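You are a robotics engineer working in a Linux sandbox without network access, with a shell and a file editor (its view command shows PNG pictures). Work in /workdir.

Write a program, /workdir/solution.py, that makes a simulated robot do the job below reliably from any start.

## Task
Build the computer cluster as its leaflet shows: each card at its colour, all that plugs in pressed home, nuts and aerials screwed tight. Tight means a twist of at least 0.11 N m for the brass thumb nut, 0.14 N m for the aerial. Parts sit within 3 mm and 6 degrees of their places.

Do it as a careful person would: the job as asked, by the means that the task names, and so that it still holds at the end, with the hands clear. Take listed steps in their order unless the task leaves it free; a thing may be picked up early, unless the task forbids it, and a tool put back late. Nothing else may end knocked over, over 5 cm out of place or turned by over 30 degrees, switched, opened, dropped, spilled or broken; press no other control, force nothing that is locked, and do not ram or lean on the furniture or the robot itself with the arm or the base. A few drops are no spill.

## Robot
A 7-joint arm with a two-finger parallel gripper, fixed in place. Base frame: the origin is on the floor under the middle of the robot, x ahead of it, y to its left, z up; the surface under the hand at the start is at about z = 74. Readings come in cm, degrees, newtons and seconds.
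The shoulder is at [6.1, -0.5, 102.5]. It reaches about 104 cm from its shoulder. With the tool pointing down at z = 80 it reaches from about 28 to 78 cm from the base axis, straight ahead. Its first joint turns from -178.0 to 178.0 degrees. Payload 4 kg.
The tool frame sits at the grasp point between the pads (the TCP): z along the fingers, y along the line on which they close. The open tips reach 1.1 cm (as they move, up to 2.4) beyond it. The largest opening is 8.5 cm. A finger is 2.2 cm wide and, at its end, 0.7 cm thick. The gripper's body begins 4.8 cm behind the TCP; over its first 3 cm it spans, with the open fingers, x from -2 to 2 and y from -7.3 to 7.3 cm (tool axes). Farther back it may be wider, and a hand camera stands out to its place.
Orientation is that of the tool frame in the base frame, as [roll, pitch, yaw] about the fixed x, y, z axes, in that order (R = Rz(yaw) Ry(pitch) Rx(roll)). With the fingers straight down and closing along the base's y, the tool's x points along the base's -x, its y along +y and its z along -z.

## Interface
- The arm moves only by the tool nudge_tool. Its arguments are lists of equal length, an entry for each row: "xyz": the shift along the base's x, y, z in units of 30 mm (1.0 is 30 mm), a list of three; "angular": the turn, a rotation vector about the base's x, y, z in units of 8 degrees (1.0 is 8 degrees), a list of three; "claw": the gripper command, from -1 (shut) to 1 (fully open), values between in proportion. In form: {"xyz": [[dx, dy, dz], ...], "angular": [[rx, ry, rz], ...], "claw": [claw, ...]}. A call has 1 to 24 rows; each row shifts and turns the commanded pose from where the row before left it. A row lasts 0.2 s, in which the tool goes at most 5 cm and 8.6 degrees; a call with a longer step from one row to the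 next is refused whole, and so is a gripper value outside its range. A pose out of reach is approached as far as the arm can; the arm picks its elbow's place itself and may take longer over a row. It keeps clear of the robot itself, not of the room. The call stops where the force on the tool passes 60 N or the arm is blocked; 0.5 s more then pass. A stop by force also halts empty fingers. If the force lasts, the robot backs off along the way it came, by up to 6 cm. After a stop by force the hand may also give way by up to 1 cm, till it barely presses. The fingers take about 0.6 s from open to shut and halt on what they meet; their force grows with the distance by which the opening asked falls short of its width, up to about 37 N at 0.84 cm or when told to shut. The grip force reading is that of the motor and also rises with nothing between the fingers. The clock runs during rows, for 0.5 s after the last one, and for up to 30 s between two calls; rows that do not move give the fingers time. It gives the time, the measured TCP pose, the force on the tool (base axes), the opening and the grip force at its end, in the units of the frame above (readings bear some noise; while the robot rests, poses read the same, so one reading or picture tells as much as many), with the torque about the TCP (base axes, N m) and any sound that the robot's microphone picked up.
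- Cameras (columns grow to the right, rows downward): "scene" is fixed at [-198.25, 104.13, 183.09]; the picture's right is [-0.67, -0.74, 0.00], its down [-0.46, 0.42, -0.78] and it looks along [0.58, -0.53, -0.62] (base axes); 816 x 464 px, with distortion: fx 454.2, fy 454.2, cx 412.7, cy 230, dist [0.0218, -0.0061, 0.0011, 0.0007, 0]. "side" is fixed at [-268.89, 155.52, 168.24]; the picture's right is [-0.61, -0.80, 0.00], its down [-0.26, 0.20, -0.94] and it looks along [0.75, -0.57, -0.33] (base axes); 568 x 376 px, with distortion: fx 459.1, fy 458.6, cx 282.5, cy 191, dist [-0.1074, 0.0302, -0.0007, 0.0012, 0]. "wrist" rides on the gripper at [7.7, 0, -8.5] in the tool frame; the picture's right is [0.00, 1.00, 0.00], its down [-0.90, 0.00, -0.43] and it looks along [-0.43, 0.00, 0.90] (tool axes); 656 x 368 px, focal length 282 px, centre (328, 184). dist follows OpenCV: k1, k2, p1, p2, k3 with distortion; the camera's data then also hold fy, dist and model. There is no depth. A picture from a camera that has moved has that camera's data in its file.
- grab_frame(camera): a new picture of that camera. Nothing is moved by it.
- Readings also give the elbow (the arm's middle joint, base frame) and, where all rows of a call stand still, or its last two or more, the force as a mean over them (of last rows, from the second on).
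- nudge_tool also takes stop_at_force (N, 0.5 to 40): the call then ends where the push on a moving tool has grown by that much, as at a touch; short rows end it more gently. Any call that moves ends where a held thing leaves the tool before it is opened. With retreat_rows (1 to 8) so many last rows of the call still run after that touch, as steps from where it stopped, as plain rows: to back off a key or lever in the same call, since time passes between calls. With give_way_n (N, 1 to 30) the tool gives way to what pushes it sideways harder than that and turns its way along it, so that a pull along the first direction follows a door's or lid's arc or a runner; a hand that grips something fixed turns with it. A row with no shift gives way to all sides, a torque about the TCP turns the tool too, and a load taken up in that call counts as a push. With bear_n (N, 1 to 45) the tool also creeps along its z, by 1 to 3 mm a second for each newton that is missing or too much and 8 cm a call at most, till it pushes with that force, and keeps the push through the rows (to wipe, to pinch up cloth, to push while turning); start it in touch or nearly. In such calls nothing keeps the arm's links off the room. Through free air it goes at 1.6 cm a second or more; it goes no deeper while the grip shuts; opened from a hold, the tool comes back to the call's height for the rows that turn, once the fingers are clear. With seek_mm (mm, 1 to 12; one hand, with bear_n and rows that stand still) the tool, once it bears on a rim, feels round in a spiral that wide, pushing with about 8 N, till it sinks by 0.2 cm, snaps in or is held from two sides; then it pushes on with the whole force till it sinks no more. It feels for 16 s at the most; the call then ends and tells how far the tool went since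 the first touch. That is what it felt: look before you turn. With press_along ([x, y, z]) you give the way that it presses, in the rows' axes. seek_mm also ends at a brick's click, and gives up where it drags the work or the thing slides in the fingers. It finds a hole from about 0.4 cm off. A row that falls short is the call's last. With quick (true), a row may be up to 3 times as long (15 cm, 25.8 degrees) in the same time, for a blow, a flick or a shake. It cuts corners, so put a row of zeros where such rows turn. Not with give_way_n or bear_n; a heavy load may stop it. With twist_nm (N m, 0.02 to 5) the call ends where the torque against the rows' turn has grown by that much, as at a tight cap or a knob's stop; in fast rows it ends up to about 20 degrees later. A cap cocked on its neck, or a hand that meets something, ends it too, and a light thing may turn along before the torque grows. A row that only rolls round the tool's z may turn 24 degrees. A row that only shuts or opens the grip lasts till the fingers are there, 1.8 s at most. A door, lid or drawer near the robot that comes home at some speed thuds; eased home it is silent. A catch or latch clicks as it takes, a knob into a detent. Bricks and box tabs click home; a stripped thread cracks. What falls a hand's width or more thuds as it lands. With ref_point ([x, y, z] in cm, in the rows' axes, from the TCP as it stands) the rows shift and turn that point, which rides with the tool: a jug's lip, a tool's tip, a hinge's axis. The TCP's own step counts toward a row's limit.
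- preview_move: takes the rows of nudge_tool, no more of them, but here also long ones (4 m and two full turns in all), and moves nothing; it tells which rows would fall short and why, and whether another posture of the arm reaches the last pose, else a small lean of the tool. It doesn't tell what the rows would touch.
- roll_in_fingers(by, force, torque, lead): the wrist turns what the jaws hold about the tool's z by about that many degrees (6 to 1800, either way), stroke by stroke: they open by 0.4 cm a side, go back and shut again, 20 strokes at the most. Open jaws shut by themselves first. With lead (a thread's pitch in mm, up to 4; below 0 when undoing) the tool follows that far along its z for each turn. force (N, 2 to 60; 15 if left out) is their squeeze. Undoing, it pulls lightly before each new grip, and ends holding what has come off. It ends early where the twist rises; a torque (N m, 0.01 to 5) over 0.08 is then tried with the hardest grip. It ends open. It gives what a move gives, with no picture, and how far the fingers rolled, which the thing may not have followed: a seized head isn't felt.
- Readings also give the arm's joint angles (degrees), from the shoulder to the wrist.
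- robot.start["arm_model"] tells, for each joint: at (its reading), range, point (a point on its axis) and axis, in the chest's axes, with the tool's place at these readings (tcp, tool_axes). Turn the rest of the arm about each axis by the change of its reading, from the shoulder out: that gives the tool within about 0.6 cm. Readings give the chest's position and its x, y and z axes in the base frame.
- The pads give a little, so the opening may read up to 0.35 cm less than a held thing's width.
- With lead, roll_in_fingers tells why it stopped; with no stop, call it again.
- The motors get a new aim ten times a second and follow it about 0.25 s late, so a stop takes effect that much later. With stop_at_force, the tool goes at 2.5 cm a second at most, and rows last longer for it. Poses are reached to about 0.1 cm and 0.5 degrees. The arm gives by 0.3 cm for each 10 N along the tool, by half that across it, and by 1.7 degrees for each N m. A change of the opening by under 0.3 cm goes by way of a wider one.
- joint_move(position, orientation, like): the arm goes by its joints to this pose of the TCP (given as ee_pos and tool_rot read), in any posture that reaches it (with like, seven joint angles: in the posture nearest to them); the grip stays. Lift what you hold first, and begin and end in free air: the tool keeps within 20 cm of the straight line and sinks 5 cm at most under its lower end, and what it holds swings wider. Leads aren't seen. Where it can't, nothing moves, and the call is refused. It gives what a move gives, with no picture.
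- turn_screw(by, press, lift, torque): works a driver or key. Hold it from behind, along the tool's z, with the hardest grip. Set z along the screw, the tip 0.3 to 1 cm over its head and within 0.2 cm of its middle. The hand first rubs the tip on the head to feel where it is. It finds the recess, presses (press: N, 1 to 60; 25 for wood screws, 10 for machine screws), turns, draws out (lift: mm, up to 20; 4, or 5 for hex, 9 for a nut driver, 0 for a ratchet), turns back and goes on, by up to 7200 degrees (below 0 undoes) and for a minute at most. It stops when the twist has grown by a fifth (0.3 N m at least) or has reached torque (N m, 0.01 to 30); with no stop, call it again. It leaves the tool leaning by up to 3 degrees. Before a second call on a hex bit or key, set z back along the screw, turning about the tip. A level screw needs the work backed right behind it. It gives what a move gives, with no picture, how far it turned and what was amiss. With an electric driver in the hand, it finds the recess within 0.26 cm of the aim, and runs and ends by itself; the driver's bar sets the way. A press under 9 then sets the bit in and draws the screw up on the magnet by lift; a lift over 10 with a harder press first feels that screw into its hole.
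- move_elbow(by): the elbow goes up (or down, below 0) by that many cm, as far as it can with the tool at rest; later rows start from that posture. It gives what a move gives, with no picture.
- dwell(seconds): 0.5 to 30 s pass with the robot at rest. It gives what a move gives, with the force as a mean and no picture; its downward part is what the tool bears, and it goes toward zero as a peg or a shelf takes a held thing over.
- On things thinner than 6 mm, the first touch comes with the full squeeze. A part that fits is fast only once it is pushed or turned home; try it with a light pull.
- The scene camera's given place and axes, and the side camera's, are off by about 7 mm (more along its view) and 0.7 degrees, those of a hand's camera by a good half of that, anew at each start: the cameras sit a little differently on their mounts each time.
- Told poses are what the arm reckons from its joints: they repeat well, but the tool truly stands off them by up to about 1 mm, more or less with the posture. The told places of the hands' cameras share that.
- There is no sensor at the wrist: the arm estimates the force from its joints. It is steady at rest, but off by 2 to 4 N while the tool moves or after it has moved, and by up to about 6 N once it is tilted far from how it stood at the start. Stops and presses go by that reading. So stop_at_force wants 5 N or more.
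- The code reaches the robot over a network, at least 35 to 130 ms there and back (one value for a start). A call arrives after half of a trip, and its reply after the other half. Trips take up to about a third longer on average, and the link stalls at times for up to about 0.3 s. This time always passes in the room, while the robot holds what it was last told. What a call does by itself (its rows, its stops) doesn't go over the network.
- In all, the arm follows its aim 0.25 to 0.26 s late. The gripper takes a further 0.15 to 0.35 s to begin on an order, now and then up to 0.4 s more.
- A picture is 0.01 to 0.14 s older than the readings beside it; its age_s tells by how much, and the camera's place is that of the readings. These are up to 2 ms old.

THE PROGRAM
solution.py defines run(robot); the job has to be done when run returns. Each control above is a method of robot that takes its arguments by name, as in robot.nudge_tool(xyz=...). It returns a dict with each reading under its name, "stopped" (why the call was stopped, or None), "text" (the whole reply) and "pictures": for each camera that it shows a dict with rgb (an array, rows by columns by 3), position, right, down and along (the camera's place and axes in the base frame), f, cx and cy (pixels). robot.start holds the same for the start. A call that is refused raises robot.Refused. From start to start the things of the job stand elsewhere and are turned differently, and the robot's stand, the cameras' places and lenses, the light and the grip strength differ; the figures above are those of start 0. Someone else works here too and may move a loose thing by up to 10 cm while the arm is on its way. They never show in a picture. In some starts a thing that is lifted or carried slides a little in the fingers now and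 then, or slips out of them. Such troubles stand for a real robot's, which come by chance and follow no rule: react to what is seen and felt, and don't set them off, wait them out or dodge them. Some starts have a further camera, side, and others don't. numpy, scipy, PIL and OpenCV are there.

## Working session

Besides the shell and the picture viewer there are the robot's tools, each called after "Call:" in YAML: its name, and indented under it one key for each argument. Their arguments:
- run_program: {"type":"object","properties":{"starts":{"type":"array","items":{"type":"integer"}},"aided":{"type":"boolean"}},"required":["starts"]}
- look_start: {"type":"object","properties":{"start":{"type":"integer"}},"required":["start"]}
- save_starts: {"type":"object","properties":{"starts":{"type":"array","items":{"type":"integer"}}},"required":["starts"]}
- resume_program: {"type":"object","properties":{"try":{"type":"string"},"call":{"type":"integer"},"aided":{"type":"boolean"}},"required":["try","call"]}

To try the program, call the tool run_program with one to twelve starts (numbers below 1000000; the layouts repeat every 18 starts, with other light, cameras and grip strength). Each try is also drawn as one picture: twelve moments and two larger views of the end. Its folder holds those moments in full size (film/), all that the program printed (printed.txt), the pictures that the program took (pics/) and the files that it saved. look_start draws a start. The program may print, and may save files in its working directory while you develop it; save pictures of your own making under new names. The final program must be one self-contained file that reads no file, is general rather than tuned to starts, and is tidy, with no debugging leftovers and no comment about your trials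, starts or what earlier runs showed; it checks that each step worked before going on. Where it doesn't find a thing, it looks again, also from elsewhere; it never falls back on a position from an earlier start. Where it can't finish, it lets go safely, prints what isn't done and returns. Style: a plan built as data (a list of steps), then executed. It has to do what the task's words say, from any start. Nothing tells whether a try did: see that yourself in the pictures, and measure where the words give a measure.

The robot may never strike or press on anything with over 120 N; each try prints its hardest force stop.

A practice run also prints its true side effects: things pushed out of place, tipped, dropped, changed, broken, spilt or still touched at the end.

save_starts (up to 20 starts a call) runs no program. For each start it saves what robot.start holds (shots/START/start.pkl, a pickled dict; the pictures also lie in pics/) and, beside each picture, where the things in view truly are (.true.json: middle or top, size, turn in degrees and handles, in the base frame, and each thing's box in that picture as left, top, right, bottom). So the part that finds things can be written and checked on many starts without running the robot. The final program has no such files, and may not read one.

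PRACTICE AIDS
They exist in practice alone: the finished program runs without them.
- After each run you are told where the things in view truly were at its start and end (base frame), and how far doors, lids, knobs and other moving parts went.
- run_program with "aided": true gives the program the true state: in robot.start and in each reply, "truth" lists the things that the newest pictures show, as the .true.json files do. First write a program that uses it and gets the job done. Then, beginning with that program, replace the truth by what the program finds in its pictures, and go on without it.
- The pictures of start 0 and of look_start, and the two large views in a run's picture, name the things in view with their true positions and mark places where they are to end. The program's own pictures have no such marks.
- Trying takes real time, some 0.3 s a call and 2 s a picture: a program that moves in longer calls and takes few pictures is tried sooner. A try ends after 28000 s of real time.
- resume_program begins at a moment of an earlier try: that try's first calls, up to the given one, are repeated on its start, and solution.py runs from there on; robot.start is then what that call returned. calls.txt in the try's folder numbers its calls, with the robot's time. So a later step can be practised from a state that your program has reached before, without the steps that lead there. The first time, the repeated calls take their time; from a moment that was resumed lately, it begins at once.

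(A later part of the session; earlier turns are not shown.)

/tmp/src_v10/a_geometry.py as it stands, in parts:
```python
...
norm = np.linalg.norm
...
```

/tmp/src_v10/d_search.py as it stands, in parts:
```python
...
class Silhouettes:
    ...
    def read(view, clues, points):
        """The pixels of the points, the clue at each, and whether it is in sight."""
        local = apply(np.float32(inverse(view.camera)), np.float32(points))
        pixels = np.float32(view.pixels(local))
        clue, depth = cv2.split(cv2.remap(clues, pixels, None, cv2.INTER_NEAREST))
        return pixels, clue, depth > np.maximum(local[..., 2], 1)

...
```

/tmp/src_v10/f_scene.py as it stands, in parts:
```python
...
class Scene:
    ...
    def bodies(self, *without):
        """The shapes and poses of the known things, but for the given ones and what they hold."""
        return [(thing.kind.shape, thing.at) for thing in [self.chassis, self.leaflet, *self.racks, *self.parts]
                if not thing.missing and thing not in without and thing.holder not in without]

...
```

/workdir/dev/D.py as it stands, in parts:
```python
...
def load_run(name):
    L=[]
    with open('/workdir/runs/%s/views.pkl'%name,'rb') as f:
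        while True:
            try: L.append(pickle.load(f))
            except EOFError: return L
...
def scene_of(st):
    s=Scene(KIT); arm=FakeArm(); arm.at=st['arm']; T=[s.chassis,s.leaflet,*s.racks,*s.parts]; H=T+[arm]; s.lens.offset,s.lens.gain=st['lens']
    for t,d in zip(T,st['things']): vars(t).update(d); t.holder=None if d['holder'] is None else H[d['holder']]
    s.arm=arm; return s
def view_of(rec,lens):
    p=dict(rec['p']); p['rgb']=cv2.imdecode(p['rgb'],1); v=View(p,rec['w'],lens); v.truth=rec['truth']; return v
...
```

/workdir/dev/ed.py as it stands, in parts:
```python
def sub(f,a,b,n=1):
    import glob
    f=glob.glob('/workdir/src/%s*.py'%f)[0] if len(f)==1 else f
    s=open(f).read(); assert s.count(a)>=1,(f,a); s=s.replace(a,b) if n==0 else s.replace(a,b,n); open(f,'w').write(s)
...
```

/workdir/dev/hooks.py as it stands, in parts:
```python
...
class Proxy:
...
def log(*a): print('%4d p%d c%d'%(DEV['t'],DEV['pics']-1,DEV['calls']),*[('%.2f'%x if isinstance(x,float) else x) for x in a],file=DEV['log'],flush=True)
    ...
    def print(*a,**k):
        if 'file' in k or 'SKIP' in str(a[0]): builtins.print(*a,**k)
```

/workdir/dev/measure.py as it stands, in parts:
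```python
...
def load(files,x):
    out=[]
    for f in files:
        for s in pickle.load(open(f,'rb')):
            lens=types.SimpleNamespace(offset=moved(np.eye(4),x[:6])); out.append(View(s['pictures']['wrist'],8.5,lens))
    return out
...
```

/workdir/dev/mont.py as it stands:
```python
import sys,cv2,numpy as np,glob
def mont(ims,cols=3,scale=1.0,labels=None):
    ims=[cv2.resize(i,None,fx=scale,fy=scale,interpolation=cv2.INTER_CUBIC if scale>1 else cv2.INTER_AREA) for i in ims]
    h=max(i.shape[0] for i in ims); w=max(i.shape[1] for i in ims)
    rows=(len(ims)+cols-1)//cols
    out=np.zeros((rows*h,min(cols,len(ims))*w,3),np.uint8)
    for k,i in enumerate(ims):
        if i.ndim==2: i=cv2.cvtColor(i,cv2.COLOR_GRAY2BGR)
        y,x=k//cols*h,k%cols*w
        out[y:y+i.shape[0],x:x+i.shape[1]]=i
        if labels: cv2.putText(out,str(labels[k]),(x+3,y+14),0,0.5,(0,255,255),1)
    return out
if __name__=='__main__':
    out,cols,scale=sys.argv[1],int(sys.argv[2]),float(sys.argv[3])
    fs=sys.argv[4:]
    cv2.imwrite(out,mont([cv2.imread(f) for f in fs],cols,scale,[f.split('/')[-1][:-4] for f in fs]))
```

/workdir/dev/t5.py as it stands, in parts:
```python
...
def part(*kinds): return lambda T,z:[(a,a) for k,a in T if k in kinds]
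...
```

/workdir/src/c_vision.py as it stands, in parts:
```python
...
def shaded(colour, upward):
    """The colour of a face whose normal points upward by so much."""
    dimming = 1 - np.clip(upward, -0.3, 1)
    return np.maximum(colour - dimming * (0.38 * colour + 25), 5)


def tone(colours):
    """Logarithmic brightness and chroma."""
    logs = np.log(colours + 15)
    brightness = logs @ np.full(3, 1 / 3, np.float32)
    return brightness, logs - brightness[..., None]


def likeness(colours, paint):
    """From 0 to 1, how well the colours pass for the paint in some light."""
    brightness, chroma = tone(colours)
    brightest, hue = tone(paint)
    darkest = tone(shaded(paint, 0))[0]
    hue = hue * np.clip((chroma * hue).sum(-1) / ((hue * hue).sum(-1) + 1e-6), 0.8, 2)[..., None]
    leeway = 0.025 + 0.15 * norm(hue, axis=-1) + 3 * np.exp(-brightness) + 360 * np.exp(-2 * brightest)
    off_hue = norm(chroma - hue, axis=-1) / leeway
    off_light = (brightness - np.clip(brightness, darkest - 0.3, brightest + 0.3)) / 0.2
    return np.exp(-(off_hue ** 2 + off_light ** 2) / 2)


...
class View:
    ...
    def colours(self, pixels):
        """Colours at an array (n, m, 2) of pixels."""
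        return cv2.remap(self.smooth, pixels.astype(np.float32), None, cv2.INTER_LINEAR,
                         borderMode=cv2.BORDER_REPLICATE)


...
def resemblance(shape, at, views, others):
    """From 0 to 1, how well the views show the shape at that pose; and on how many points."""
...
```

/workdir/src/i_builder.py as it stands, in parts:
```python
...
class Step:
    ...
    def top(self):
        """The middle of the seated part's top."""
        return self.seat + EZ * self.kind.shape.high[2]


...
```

```bash
cd /workdir/dev && python pics.py 3 024_start141:128,129,130,170,171,172 && sed -n 236,280p ../src/c_vision.py
```

```text
Traceback (most recent call last):
  File "/workdir/dev/pics.py", line 5, in <module>
    r,ps=a.split(':'); r=r.replace('_','_start'); L=C.setdefault(r,None) or load_run(r)
                                                                            ~~~~~~~~^^^
  File "/workdir/dev/D.py", line 50, in load_run
    with open('/workdir/runs/%s/views.pkl'%name,'rb') as f:
         ~~~~^^^^^^^^^^^^^^^^^^^^^^^^^^^^^^^^^^^^^^^^
FileNotFoundError: [Errno 2] No such file or directory: '/workdir/runs/024_startstart141/views.pkl'
```

View /workdir/v/a.png

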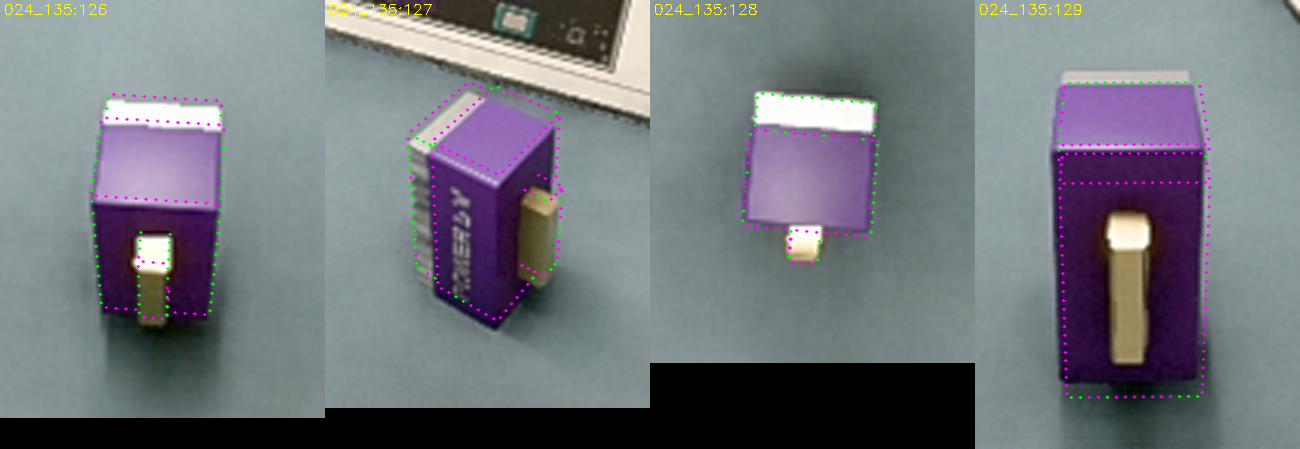

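```bash
cd /workdir/dev && python pics.py 3 024_141:128,129,130,170,171,172 && sed -n 236,280p ../src/c_vision.py
```

```text
            outline = Outline(view, shape, at, others)
            points, slope = outline.gradient(at)
            mount = view.told[:3, :3]
            rows.append(np.c_[slope, np.cross(points - at[:3, 3], slope), -slope @ mount,
                              np.cross(slope, points - view.camera[:3, 3]) @ mount,
                              np.transpose(outline.match(at, reach))])
        rows = np.vstack(rows)
        slopes, offsets, weights = rows[:, :12], rows[:, 12], rows[:, 13]
        home = np.r_[step_between(at, start), step_between(lens.offset, pose()) * bool(lens_slack)]
        step = np.zeros(12)
        for tolerance in reach * np.array([0.6, 0.4, 0.3, 0.25]):
            weighted = slopes.T * weights / (1 + ((offsets - slopes @ step) / tolerance) ** 2)
            step = np.linalg.solve(weighted @ slopes + stiffness, weighted @ offsets + stiffness @ home)
        at = moved(at, step[:6])
        if lens_slack:
            lens.offset = moved(lens.offset, step[6:])
    return raised(at, max(0, TABLE - 0.08 - shape.lowest(at)))


def resemblance(shape, at, views, others):
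    """From 0 to 1, how well the views show the shape at that pose; and on how many points."""
    edges, weights, tints, sureness = [], [], [], []
    for view in views:
        outline = Outline(view, shape, at, others, 3)
        if len(outline.points) < 4:
            continue
        offsets, found = outline.match(at, 3)
        tolerance = max(1.0, 0.07 * view.focal / norm(view.camera[:3, 3] - at[:3, 3]))
        edges.extend(found * np.exp(-(offsets / tolerance) ** 2 / 2))
        weights.extend(outline.weight)
        rim = view.project(apply(at, outline.points))
        grid = np.stack(np.meshgrid(*np.linspace(rim.min(0), rim.max(0), 18)[1:-1].T), -1).reshape(-1, 2)
        _, solid, normal = Tracer(view, [(shape, at)] + others).cast(grid)
        own = (solid >= 0) & (solid < len(shape.solids))
        colours, paints = view.colours(grid[None])[0, own], shape.paints[solid[own]]
        glaring = (paints[:, 3] < 1) & ((colours / view.lens.gain).max(1) > 240)
        tints.extend(np.maximum(likeness_in_glare(colours, paints[:, :3]), 0.6 * glaring))
        facing = -(unit(view.rays(grid)) * normal).sum(1)[own]     # a face seen at a slant mirrors the table
        sureness.extend(paints[:, 3] * np.clip(facing / 0.5, 0.1, 1) ** 3)
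    if not tints:
        return 0.0, 0
    return sum(edges) / sum(weights) * min(1, np.average(tints, weights=sureness) / 0.6), len(edges)


def paint_shown(shape, at, view, others):
```

View /workdir/v/a.png

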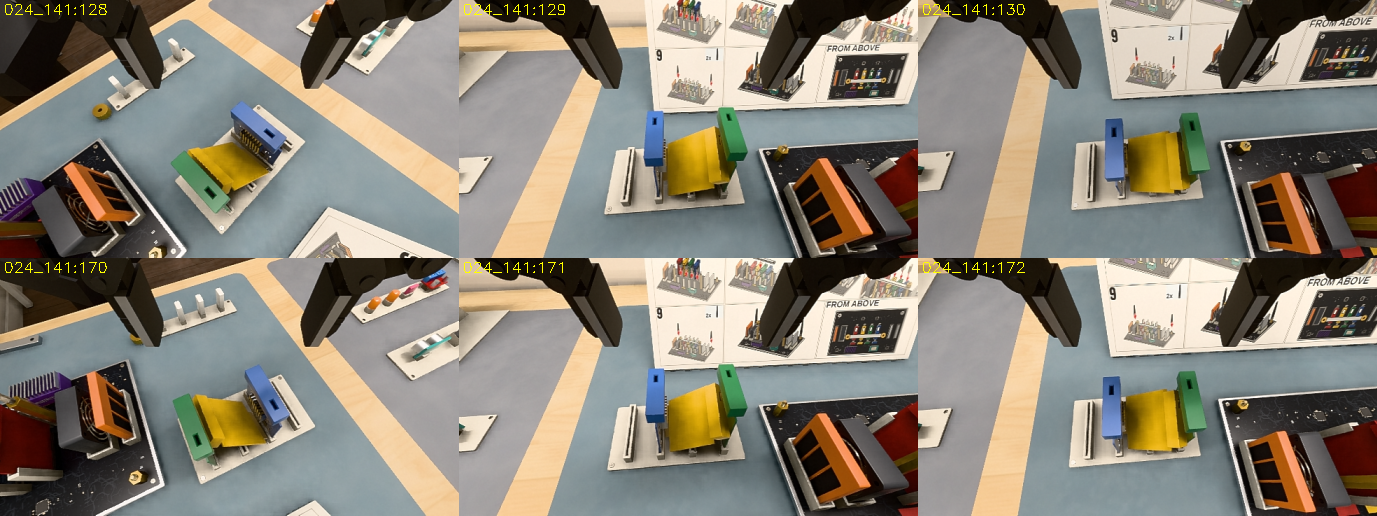

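```bash
cd /workdir/dev && sed -n 40,100p D.py; cat ov.py; grep -n "CARD_PAINTS" -A2 ../src/b_models.py | head
```

```text
    f=[a for k,a in T if k is FILTER][0]; f=pose(np.r_[f[:2,3],74])@turn(EZ,-45)
    return T+[(RACKS[k],f@pose((x-29.3,y-8.58,0))) for k,(x,y) in enumerate(((-26.53,6.53),(26.5,8.58),(-26.53,-13),(31,-1.98),(26.5,-13.03)))]
def err(k,a,T):
    L=[(norm(apply(a,k.shape.middle)-apply(b,k.shape.middle)),min(apart(a@t,b)[1] for t in k.twins(2))) for q,b in T if q is k]
    return min(L) if L else (-1,-1)

class FakeArm:
    at=None
def load_run(name):
    L=[]
    with open('/workdir/runs/%s/views.pkl'%name,'rb') as f:
        while True:
            try: L.append(pickle.load(f))
            except EOFError: return L
KIT=[POWER,RADIO,FILTER,FAN,DRIVE,DRIVE,*CARDS.values(),BAR,NUT,NUT,*[STICK]*4,AERIAL,AERIAL]
def scene_of(st):
    s=Scene(KIT); arm=FakeArm(); arm.at=st['arm']; T=[s.chassis,s.leaflet,*s.racks,*s.parts]; H=T+[arm]; s.lens.offset,s.lens.gain=st['lens']
    for t,d in zip(T,st['things']): vars(t).update(d); t.holder=None if d['holder'] is None else H[d['holder']]
    s.arm=arm; return s
def view_of(rec,lens):
    p=dict(rec['p']); p['rgb']=cv2.imdecode(p['rgb'],1); v=View(p,rec['w'],lens); v.truth=rec['truth']; return v
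HOOK=[lambda *a:None]
def debug(*a): HOOK[0](*a)
class FakeRobot:
    class Refused(Exception): pass
    def __init__(s,n): s.start=pickle.load(open('/workdir/shots/%d/start.pkl'%(n%18),'rb'))
PLAN=make_plan(dict(zip(CARDS, SLOTS)))
def builder_of(st,n=0):
    b=Builder(FakeRobot(n),PLAN); s=b.scene; b.arm.at=st['arm']; T=[s.chassis,s.leaflet,*s.racks,*s.parts]; H=T+[b.arm]; s.lens.offset,s.lens.gain=st['lens']; s.first_clear_spots=s.clear_spots=st.get('clear')
    for t,d in zip(T,st['things']): vars(t).update(d); t.holder=None if d['holder'] is None else H[d['holder']]
    return b
def state_of(run,n): return pickle.load(open('/workdir/runs/%s/state%d.pkl'%(run.replace('_','_start'),n),'rb'))
from D import *
# usage: ov.py cols run:pic[:partindex] ...   overlay of the held part (or given part) as the program believed it
ims=[];lab=[];C={}
cols=int(sys.argv[1])
for a in sys.argv[2:]:
    f=a.split(':'); r=f[0].replace('_','_start')
    if r not in C: C[r]=load_run(r)
    for p in f[1].split(','):
        rec=C[r][int(p)]; s=scene_of(rec['state']); v=view_of(rec,s.lens)
        part=s.parts[int(f[2])] if len(f)>2 else s.held_by(s.arm)[0]
        ims.append(draw(v,[(part.kind.shape,part.at)],s.bodies(part),pad=28,size=(1300//cols,520))); lab.append(f[0]+':'+p)
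show(ims,cols,lab)
13:CARD_PAINTS = {"red": (235, 92, 78, 1), "yellow": (244, 210, 112, 1),
14-               "green": (90, 175, 116, 1), "blue": (90, 135, 219, 1)}
15-
--
116:         for colour, paint in CARD_PAINTS.items()}
117-BAR = Kind("locking bar", Shape([box(17.37, 1.49, 0, 0.78, SILVER)]
118-                                + [rod(0.56, -0.002, 0.782, GRAPHITE, x) for x, _ in POSTS]),
```

```bash
cd /workdir/dev && python ov.py 3 024_141:171,172,173,174,175,193:7; python - <<'EOF'
from D import *
L=load_run('024_start141')
for p in (170,171,172):
    rec=L[p]; s=scene_of(rec['state']); v=view_of(rec,s.lens)
    print(v.lens.gain, v.colours(np.array([[[330,205],[345,200]]],float)))
print([ (i,pt.kind.name) for i,pt in enumerate(s.parts)][6:10])
EOF
```

```text
[0.952 0.986 1.   ] [[[121.117 140.661 145.781]
  [121.642 141.289 147.167]]]
[0.952 0.986 1.   ] [[[100.817 114.646 118.297]
  [126.037 142.307 148.198]]]
[0.952 0.986 1.   ] [[[141.104 159.47  166.107]
  [139.123 159.352 164.521]]]
[(6, 'red card'), (7, 'yellow card'), (8, 'green card'), (9, 'blue card')]
```

View /workdir/v/a.png

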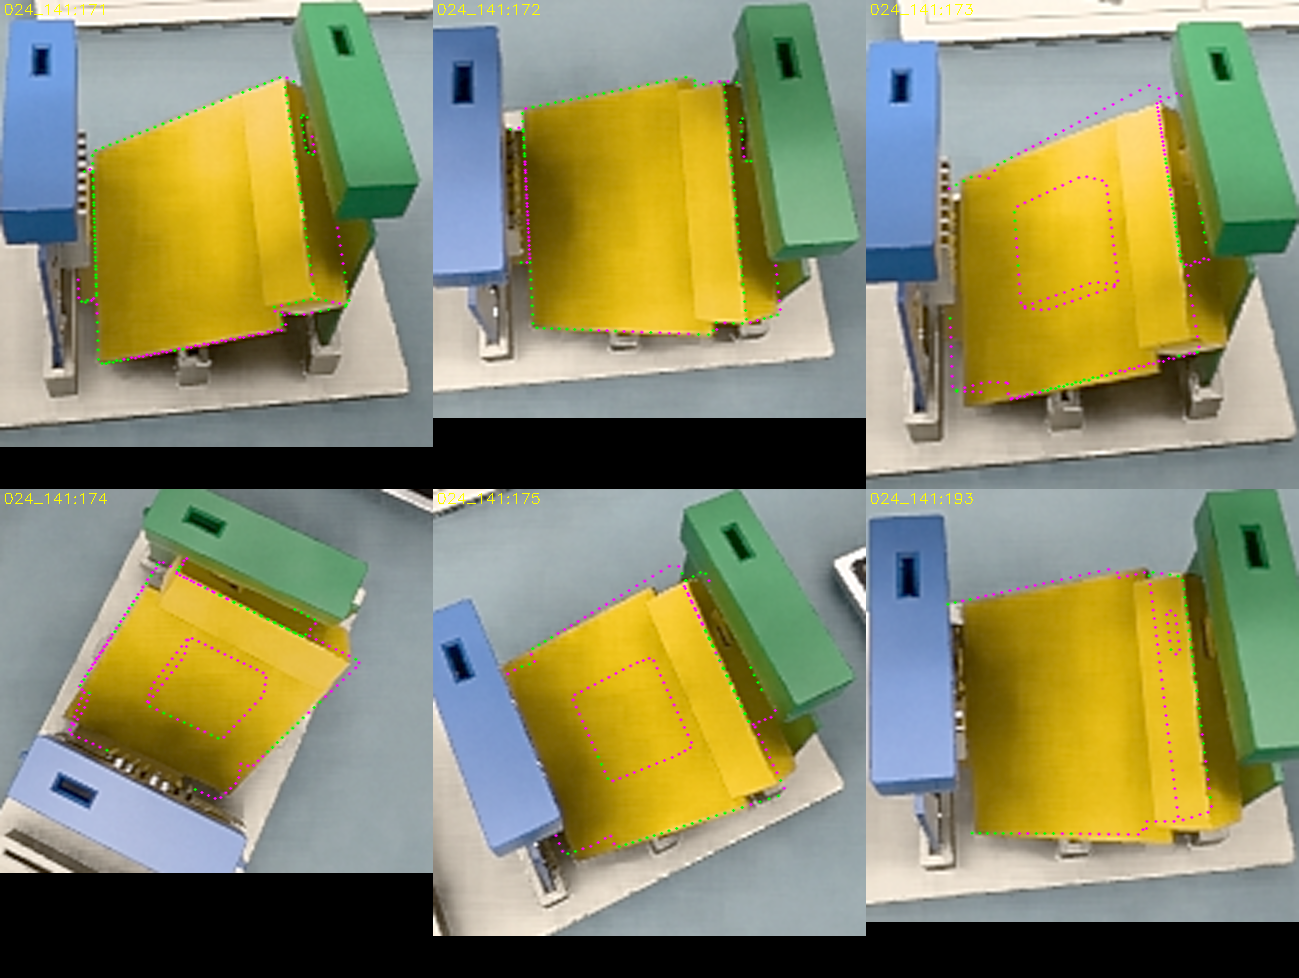

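```bash
cd /workdir/dev && cat x9.py; sed -n 1,20p ../src/b_models.py; sed -n 95,135p ../src/b_models.py; ls ../runs | awk -F_ '{print $1}' | uniq -c | tr '\n' ' '; ls ../runs/*/views.pkl | wc -l; df -h /workdir | tail -1
```

```text
from D import *
import re
if not os.path.exists('../data/flip2.pkl'):
    C=[c for c in pickle.load(open('../data/flip.pkl','rb')) if not c[2]]
    for d in sorted(glob.glob('/workdir/runs/02[1-9]_*')):
        r=os.path.basename(d)
        if not os.path.exists(d+'/log.txt'): continue
        txt=open(d+'/log.txt').read(); M=list(re.finditer(r' p(\d+) c\d+ inspect power module .*tilt(\d+)',txt)); M=[m for m in M if int(m[2])>20] or M[:1]
        L=M and load_run(r)
        for m in M:
            p=int(m[1]); n=3 if L[p]['state']['things'][7]['imprint'] else 2; C.append((r,p,0,L[p+1]['state'],L[p-n+1:p+1]))
    pickle.dump(C,open('../data/flip2.pkl','wb'))
C=pickle.load(open('../data/flip2.pkl','rb'))
def tint_shown(shape,at,view,others):
    corners = view.project(apply(at, shape.solids[0].corners))
    grid = np.stack(np.meshgrid(*np.linspace(corners.min(0), corners.max(0), 40).T), -1).reshape(-1, 2)
    own = (Tracer(view, [(shape, at)] + others).cast(grid)[1] == 0) & view.inside(grid)
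    hue=tone(shape.paints[0,:3])[1]
    return np.mean(own*np.clip(3*tone(view.colours(grid[None])[0])[1]@hue/(hue@hue)-0.9,-.5,.5))
for r,p,k,st,recs in C:
    s=scene_of(st); part=s.parts[0]
    if part.missing or part.holder: continue
    V=[view_of(x,s.lens) for x in recs]; shape,others=part.kind.shape,s.bodies(part); F=pose(2*shape.solids[0].corners.mean(0))@turn(EX,180)
    f=lambda at:np.array([resemblance(shape,at,V,others)[0],sum(4*paint_shown(shape,at,v,others) for v in V),sum(4*tint_shown(shape,at,v,others) for v in V),sum(strokes_shown(POWER,at,v,others)/6000 for v in V)])
    d=f(part.at)-f(part.at@F); old,new=d@[1,1,0,1],d@[1,0,1,1]
    if min(old,new)<.45: print(r,p,np.round(part.at[2,:3],1),np.round(d,2),'old %.2f new %.2f'%(old,new))
print(len(C))

# ---------------------------------------------------------------- what the things look like

# A paint is a colour as seen from above, and how surely it shows as that.
# The hand's paint only hides what is behind it.
MAT, WOOD, HAND = (120, 140, 145, 0.6), (206, 176, 128, 0.6), (0, 0, 0, -1)
CREAM, WHITE, PAPER = (212, 206, 186, 1), (244, 246, 234, 1), (260, 257, 243, 0.3)
BOARD, BLACK, GRAPHITE = (66, 66, 65, 1), (35, 34, 32, 1), (80, 81, 79, 1)
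SILVER, STEEL, FINS = (215, 215, 210, 0.5), (195, 198, 194, 0.3), (140, 136, 133, 0.2)
BRASS, ORANGE, TIN = (204, 165, 62, 0.7), (250, 150, 80, 1), (175, 165, 142, 0.6)
TEAL, PURPLE, LABEL = (72, 180, 170, 1), (136, 96, 172, 1), (165, 155, 130, 0.3)
BORE = (70, 52, 20, 0.4)
CARD_PAINTS = {"red": (235, 92, 78, 1), "yellow": (244, 210, 112, 1),
               "green": (90, 175, 116, 1), "blue": (90, 135, 219, 1)}

TABLE = 74.0
BOARD_TOP = 1.06
CARD_HEIGHT = 8.35
SLOTS = (-4.8, -1.6, 1.6, 4.8)
LABEL_Y, RAIL_Y, RAIL_TOP = -4.3, 3.23, 6.2
    """A plate with pockets, given as (kind, x, width, depth); one without a width is a peg."""
    solids = [plate]
    for _, x, width, depth in pockets:
        solids += (pocket(width, depth, 0.3, 0.35, wall_top, CREAM, x) if width
                   else [rod(depth, 0.35, wall_top, CREAM, x)])
    places = tuple((kind, pose((x, 0, foot)) @ turn(EY, lean)) for kind, x, _, _ in pockets)
    return Kind(name, Shape(solids), symmetry, pockets=places)


POWER = Kind("power module", Shape([box(5, 2.54, 0.72, 2.6, PURPLE), box(4.64, 2.42, 2.6, 3.35, FINS),
                                    box(2.6, 0.6, 0, 0.75, BRASS)]), jaws=(1, 0),
             strokes=((pose(3.35 * EZ), 4.4, 2), (pose((0, -1.21, 3)) @ turn(EX, 90), 4.4, 0.6)))
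RADIO = Kind("radio module", Shape([box(3.75, 2.37, 0.77, 2.55, TEAL), box(2.45, 1.53, 2.5, 2.56, TIN),
                                    box(1.4, 0.8, 0, 0.77, BRASS)]), jaws=(1, 0))
FILTER = Kind("dust filter", Shape([box(0.8, 6, 0, 7, ORANGE)]
                                   + [box(0.81, 1.45, 0.6, 5.5, BLACK, y=y) for y in (-1.75, 0, 1.75)]),
              jaws=(0, 1))
FAN = Kind("fan", Shape([box(2, 5.88, 0, 5.92, GRAPHITE)]), jaws=(0, 1), alike=(EY, EZ))
DRIVE = Kind("drive", Shape([box(0.8, 5.4, 0, 7.8, STEEL)]), jaws=(0, 1),
             strokes=((pose((0.4, 0, 5.15)) @ turn(EZ, 90) @ turn(EX, 90), 2.8, 1.7),))
CARDS = {colour: Kind(f"{colour} card", card_shape(paint), 1, (0, 1))
         for colour, paint in CARD_PAINTS.items()}
BAR = Kind("locking bar", Shape([box(17.37, 1.49, 0, 0.78, SILVER)]
                                + [rod(0.56, -0.002, 0.782, GRAPHITE, x) for x, _ in POSTS]),
           jaws=(1,), alike=(EZ,))
NUT = Kind("thumb nut", Shape([rod(2.2, 0.3, 1.27, BRASS), rod(1.2, 0, 0.3, BRASS),
                               rod(0.58, -0.002, 1.272, BORE)]), ROUND, (0,))
STICK = Kind("boot stick", Shape([box(0.77, 1.53, 0.72, 3.37, WHITE), box(0.28, 0.84, 0, 0.75, STEEL)]),
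             jaws=(0, 1))
AERIAL = Kind("aerial", Shape([rod(1.22, 2.5, 8.9, BLACK, top_diameter=0.75), rod(1.26, 0, 2.5, BLACK)]),
              ROUND, (0,))
CHASSIS = Kind("chassis", chassis_shape(), 1)
RECLINED = turn(EX, -30)
LEAFLET = Kind("leaflet", Shape([box(42, 0.2, 0.3, 31, PAPER).placed(RECLINED),
                                 box(11.2, 0.22, 1.4, 8.2, BOARD, x=12.5).placed(RECLINED)]), 1,
               marks=(*((apply(RECLINED, (x, 0, 1.2)), PAPER, 0.14) for x in range(-18, 6, 4)),
                      *(((x, -1, 0), PAPER, -0.06) for x in range(-18, 19, 4)),
                      *((apply(RECLINED, (side * x, 0, z)), PAPER, weight)
                        for x, weight in ((20, 0.06), (22, -0.06)) for side in (-1, 1) for z in (1.2, 3, 7)),
                      *((apply(RECLINED, (x, 0, z)), PAPER, -0.05) for x in (8, 12, 17) for z in (3, 7))))
GROUND = Shape([box(400, 400, TABLE - 20, TABLE, MAT)])
      1 002       1 003       1 004       1 005       1 006       1 007       1 008       1 009       1 010       3 011      12 012       2 013      12 014       8 015       2 016       9 017       9 018      10 019      10 021       8 022      10 023       8 024 78
/dev/vda        252G   12G   70G  14% /
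```

```bash
cd /workdir/dev && cat > y1.py <<'EOF'
from D import *
import D, re, collections
if not os.path.exists('../data/insp.pkl'):
    o=open('../data/insp.pkl','wb')
    for d in sorted(glob.glob('/workdir/runs/01[7-9]_*')+glob.glob('/workdir/runs/02[1-9]_*')):
        r=os.path.basename(d)
        if not os.path.exists(d+'/log.txt') or not os.path.exists(d+'/views.pkl'): continue
        txt=open(d+'/log.txt').read(); M=list(re.finditer(r' p(\d+) c\d+ inspect ([a-z ]+) ([\d.]+) at \[([^]]*)\].*ERR \[([^]]*)\]',txt))
        L=load_run(r); n=collections.Counter()
        for m in M:
            p=int(m[1]); e=norm(np.array(m[5].split(),float)); mid=np.array(m[4].split(),float)
            if p+1>=len(L) or m[2]=='chassis' or .6<e<3: continue
            st=L[p+1]['state']
            if st is None: continue
            s=scene_of(st); I=[i for i,q in enumerate(s.parts) if q.kind.name==m[2] and q.place is not None and norm(q.middle-mid)<.3]
            if not I or n[m[2],e<1]>=4: continue
            n[m[2],e<1]+=1
            k=3 if s.parts[I[0]].imprint else 2
            pickle.dump((r,p,I[0],e<1,st,[{**x,'state':None} for x in L[p-k+1:p+1]]),o)
    o.close()
def cases():
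    f=open('../data/insp.pkl','rb')
    while True:
        try: yield pickle.load(f)
        except EOFError: return
def mk(top):
    def likeness(colours, paint):
        brightness, chroma = tone(colours)
        brightest, hue = tone(paint)
        darkest = tone(shaded(paint, 0))[0]
        h2=(hue * hue).sum(-1)
        hue = hue * np.clip((chroma * hue).sum(-1) / (h2 + 1e-6), 0.8, top(h2))[..., None]
        leeway = 0.025 + 0.15 * norm(hue, axis=-1) + 3 * np.exp(-brightness) + 360 * np.exp(-2 * brightest)
        off_hue = norm(chroma - hue, axis=-1) / leeway
        off_light = (brightness - np.clip(brightness, darkest - 0.3, brightest + 0.3)) / 0.2
        return np.exp(-(off_hue ** 2 + off_light ** 2) / 2)
    return likeness
if __name__=='__main__':
    G=resemblance.__globals__; R=collections.defaultdict(list)
    for r,p,i,ok,st,recs in cases():
        s=scene_of(st); part=s.parts[i]; V=[view_of(x,s.lens) for x in recs]; out=[]
        for f in (mk(lambda h:2),mk(lambda h:2+6*h),lambda c,p:np.ones(len(c))):
            G['likeness']=f; out.append(resemblance(part.kind.shape,part.at,V,s.bodies(part))[0])
        R[part.kind.name,ok].append(out)
        if ok and out[0]<.7*out[2]: print(r,p,part.kind.name,np.round(out,2))
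    for k in sorted(R): a=np.array(R[k]); print(k,len(a),'mean',a.mean(0).round(2),'min' if k[1] else 'max',(a.min(0) if k[1] else a.max(0)).round(2))
EOF
time python y1.py
```

```text
Traceback (most recent call last):
  File "/workdir/dev/y1.py", line 40, in <module>
    for r,p,i,ok,st,recs in cases():
        ^^^^^^^^^^^^^^^^
ValueError: too many values to unpack (expected 6)

real	0m0.832s
user	0m0.418s
sys	0m0.413s
```

```bash
cd /workdir/dev && sed -i 's/insp\.pkl/insp_y1.pkl/g' y1.py && time python y1.py
```

```text
017_start101 163 yellow card [0.42 0.71 0.71]
017_start102 140 yellow card [0.37 0.69 0.69]
019_start123 34 fan [0.38 0.38 0.6 ]
('aerial', np.False_) 4 mean [0.37 0.37 0.38] max [0.67 0.67 0.67]
('aerial', np.True_) 7 mean [0.7 0.7 0.7] min [0.59 0.59 0.59]
('blue card', np.True_) 18 mean [0.55 0.55 0.55] min [0.41 0.41 0.41]
('boot stick', np.False_) 16 mean [0.37 0.37 0.37] max [0.61 0.61 0.61]
('boot stick', np.True_) 58 mean [0.67 0.67 0.67] min [0.47 0.47 0.47]
('drive', np.False_) 9 mean [0.23 0.23 0.25] max [0.32 0.32 0.32]
('drive', np.True_) 31 mean [0.62 0.62 0.64] min [0.48 0.48 0.53]
('dust filter', np.True_) 30 mean [0.64 0.65 0.65] min [0.48 0.48 0.48]
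('fan', np.False_) 8 mean [0.38 0.38 0.38] max [0.65 0.65 0.65]
('fan', np.True_) 98 mean [0.54 0.54 0.55] min [0.3 0.3 0.3]
('green card', np.True_) 31 mean [0.53 0.53 0.53] min [0.35 0.35 0.35]
('locking bar', np.False_) 4 mean [0.3 0.3 0.3] max [0.33 0.33 0.33]
('locking bar', np.True_) 78 mean [0.69 0.69 0.69] min [0.45 0.45 0.53]
('power module', np.True_) 92 mean [0.42 0.42 0.42] min [0.24 0.24 0.24]
('radio module', np.True_) 94 mean [0.53 0.53 0.54] min [0.39 0.39 0.39]
('red card', np.True_) 30 mean [0.57 0.57 0.57] min [0.43 0.43 0.43]
('thumb nut', np.False_) 6 mean [0.56 0.56 0.58] max [0.64 0.64 0.64]
('thumb nut', np.True_) 18 mean [0.63 0.63 0.64] min [0.38 0.38 0.51]
('yellow card', np.False_) 2 mean [0.08 0.08 0.1 ] max [0.1  0.1  0.14]
('yellow card', np.True_) 23 mean [0.58 0.63 0.63] min [0.37 0.53 0.53]
real	0m32.071s
user	0m30.122s
sys	0m1.860s
```

```bash
cd /workdir/dev && cat > e24.py <<'EOF'
from ed import *
sub('c','''    hue = hue * np.clip((chroma * hue).sum(-1) / ((hue * hue).sum(-1) + 1e-6), 0.8, 2)[..., None]
''','''    vividness = (hue * hue).sum(-1) + 1e-6
    hue = hue * np.clip((chroma * hue).sum(-1) / vividness, 0.8, np.maximum(2, 12 * vividness))[..., None]
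''')
EOF
grep -q vividness ../src/c_vision.py || python e24.py; sed -i 's/mk(lambda h:2+6\*h)/mk(lambda h:np.maximum(2,12*h))/' y1.py; python y1.py | grep -i "yellow\|nut\|filter"; for a in "024_137 9 10" "024_142 9 10" "024_139 2 3"; do echo "== $a"; ./L.sh $a 'plan|SETB|DROP|unw|!' | cut -c1-150| head -32; done
```

```text
017_start101 163 yellow card [0.42 0.71 0.71]
017_start102 140 yellow card [0.37 0.69 0.69]
('dust filter', np.True_) 30 mean [0.64 0.65 0.65] min [0.48 0.48 0.48]
('thumb nut', np.False_) 6 mean [0.56 0.56 0.58] max [0.64 0.64 0.64]
('thumb nut', np.True_) 18 mean [0.63 0.63 0.64] min [0.38 0.38 0.51]
('yellow card', np.False_) 2 mean [0.08 0.08 0.1 ] max [0.1  0.1  0.14]
('yellow card', np.True_) 23 mean [0.58 0.63 0.63] min [0.37 0.53 0.53]
== 024_137 9 10
1154 p155 plan blue card cost 3.14 w1.6 grip [0. 0 7.4] lean3 roll-32 open3.4 c0.07 | lean0 roll-4 open2.1 c1.63 goal [38.15 36.97]
1168 p157 DROPPED [34.48, 42.5, 96.78]
1168 p157 SETBACK blue card DROPPED
1216 p166 plan blue card cost 3.48 w5.6 grip [0. 0. 7.65] lean0 roll-1 open7.4 c0.00 | lean0 roll86 open7.4 c0.10 [-1. 0. 0.] [54.24 44.5]
1266 p173 plan blue card cost 3.59 w5.6 grip [0. 0. 7.65] lean3 roll84 open7.4 c0.10 | lean0 roll-90 open7.4 c0.11 [-1. 0. 0.] [46.86 51.88]
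1319 p180 plan blue card cost 10.37 w5.6 grip [-.09 0. 6.87] lean47 roll109 open7.4 c1.98 | lean49 roll56 open7.4 c5.54 [0. .38 .93] [51.92 49.59]
1386 p187 plan blue card cost 3.56 w5.6 grip [0. 0. 7.65] lean3 roll61 open7.4 c0.06 | lean0 roll-94 open7.4 c0.12 [-1. 0. 0.] [54.24 44.5]
1437 p194 plan blue card cost 3.60 w5.6 grip [0. 0. 7.65] lean3 roll84 open7.4 c0.10 | lean0 roll-90 open7.4 c0.11 [-1. 0. 0.] [46.86 51.88]
1497 p201 plan blue card cost 10.37 w5.6 grip [-.09 0. 6.87] lean47 roll109 open7.4 c1.98 | lean49 roll51 open7.4 c5.53 [0. .38 .93] [47.12 53.59]
1548 p205 SETBACK blue card it could not be turned upright
1559 p208 plan blue card cost 3.62 w5.6 grip [0. 0. 7.65] lean0 roll48 open7.4 c0.14 | lean0 roll84 open7.4 c0.10 [-1. 0. 0.] [42.06 55.88]
1615 p215 plan blue card cost 10.41 w5.6 grip [-.09 0. 6.87] lean48 roll105 open7.4 c2.02 | lean49 roll51 open7.4 c5.53 [0. .38 .93] [47.12 53.59]
1674 p222 plan blue card cost 3.58 w5.6 grip [0. 0. 7.65] lean0 roll50 open6.8 c0.20 | lean0 roll11 open7.4 c0.00 [-1. 0. 0.] [67.04 43.08]
1729 p229 plan blue card cost 10.27 w5.6 grip [-.09 0. 6.87] lean47 roll16 open7.4 c1.84 | lean49 roll70 open7.4 c5.56 [0. .38 .93] [64.72 40.79]
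1790 p236 plan blue card cost 3.57 w5.6 grip [0. 0. 7.65] lean0 roll76 open7.4 c0.08 | lean0 roll-89 open7.4 c0.11 [-1. 0. 0.] [58.24 39.7]
1841 p243 plan blue card cost 8.61 w5.6 grip [-.26 0. 7.1] lean60 roll-112 open7.4 c3.11 | lean30 roll68 open7.4 c2.65 goal [38.22 36.86]
1890 p247 SETBACK blue card it could not be turned upright
== 024_142 9 10
1268 p171 plan blue card cost 3.70 w1.6 grip [0. .03 7.4] lean7 roll-26 open3.4 c0.09 | lean7 roll1 open2.1 c2.19 goal [48.58 40.58]
1281 p173 DROPPED [42.93, 48.68, 96.79]
1281 p173 SETBACK blue card DROPPED
1335 p182 plan blue card ROUGH cost 3.04 w6.0 grip [.58 .1 7.46] lean2 roll78 open7.2 c0.36 - -
1397 p187 plan blue card cost 10.54 w5.6 grip [-.09 0. 6.87] lean48 roll-150 open7.4 c2.17 | lean49 roll32 open7.4 c5.51 [0. .38 .93] [27.16 43.54]
1464 p194 plan blue card cost 4.37 w5.6 grip [-.25 0. 7.65] lean3 roll35 open7.4 c0.10 | lean0 roll19 open7.4 c0.00 [-1. 0. 0.] [60.68 29.82]
1518 p201 plan blue card cost 10.26 w5.6 grip [-.09 0. 6.87] lean48 roll32 open7.4 c1.88 | lean49 roll32 open7.4 c5.51 [0. .38 .93] [27.16 43.54]
1553 p203 unwind [31.4, 49.1, 25.8, 128.6, -134.6, 55.7, 156.4] [23.92 42.38 86.17]
1564 p203 unwound [48.7, 17.9, .8, 65.2, -.5, 96.7, .2]
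1588 p208 plan blue card cost 4.41 w5.6 grip [-.25 0. 7.65] lean3 roll56 open7.4 c0.14 | lean0 roll19 open7.4 c0.00 [-1. 0. 0.] [60.68 29.82]
1642 p215 plan blue card cost 10.26 w5.6 grip [-.09 0. 6.87] lean48 roll32 open7.4 c1.89 | lean49 roll32 open7.4 c5.51 [0. .38 .93] [27.16 43.54]
1678 p217 unwind [31.1, 49.1, 25.2, 128.9, -135.5, 55.6, 157.2] [23.92 42.35 86.22]
1689 p217 unwound [47.5, 18.0, -.9, 65.1, .1, 96.9, -.2]
1703 p219 SETBACK blue card it could not be turned upright
1713 p222 plan blue card cost 11.68 w5.6 grip [-.18 0. 7.83] lean44 roll-116 open7.4 c2.63 | lean45 roll-111 open7.4 c4.43 goal [48.62 40.62]
1750 p224 ! nudge_tool - stopped in row 5: the held thing left the tool; the commande [29.0, 34.15, 89.91] [.0, -2.4, -.4] .00
1750 p224 SETBACK blue card stopped in row 5: the held thing left the tool; the commanded pose is now the measured one
1793 p233 plan blue card cost 13.06 w5.6 grip [-.18 0. 7.83] lean44 roll119 open6.4 c2.90 | lean49 roll60 open7.4 c5.54 [0. .38 .93] [46.36 25.94]
1854 p240 plan blue card cost 3.87 w5.6 grip [0. 0. 7.65] lean5 roll106 open7.4 c0.48 | lean0 roll19 open7.4 c0.00 [-1. 0. 0.] [60.68 29.82]
1906 p247 plan blue card cost 10.28 w5.6 grip [-.09 0. 6.87] lean48 roll32 open7.4 c1.87 | lean49 roll60 open7.4 c5.54 [0. .38 .93] [46.36 25.94]
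1972 p254 plan blue card cost 10.53 w5.6 grip [-.09 0. 6.87] lean48 roll137 open7.4 c2.12 | lean49 roll60 open7.4 c5.54 [0. .38 .93] [46.36 25.94]
2028 p261 plan blue card cost 10.37 w5.6 grip [0. 0. 7.65] lean27 roll-73 open7.4 c1.95 | lean60 roll-63 open7.4 c5.05 goal [48.56 40.54]
== 024_139 2 3
 375 p52 plan dust filter cost 1.02 w0.8 grip [0. .06 5.2] lean7 roll26 open2.6 c0.10 | lean7 roll-12 open2.6 c0.18 goal [39.24 49.8]
 386 p54 DROPPED [75.26, 25.42, 94.47]
 386 p54 SETBACK dust filter DROPPED
 433 p63 plan dust filter - - -
 433 p63 SETBACK dust filter no grip was found for it
 456 p66 plan dust filter - - -
 456 p66 SETBACK dust filter no grip was found for it
 481 p69 plan dust filter ROUGH cost 4.90 w7.2 grip [-.36 -1. 3.54] lean19 roll6 open8.5 c1.00 - -
 507 p70 ! nudge_tool - stopped in row 1: the held thing left the tool; the commande [78.9, 33.58, 77.39] [1.4, -.2, 1.2] .00
 526 p73 SETBACK dust filter the fingers did not close on it as they should
 600 p87 plan dust filter - - -
 600 p87 SETBACK dust filter no grip was found for it
 625 p90 plan dust filter ROUGH cost 2.50 w7.0 grip [.22 -.7 3.53] lean15 roll6 open8.5 c0.63 - -
 683 p95 plan dust filter cost 11.13 w6.0 grip [.49 0. 4.92] lean45 roll65 open6.8 c3.29 | lean45 roll96 open7.8 c1.82 [0. 0. 1.] [75.4 25.6]
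 728 p99 plan dust filter cost .99 w0.8 grip [0. .06 5.2] lean7 roll25 open2.6 c0.08 | lean7 roll-12 open2.6 c0.18 goal [39.16 49.8]
```

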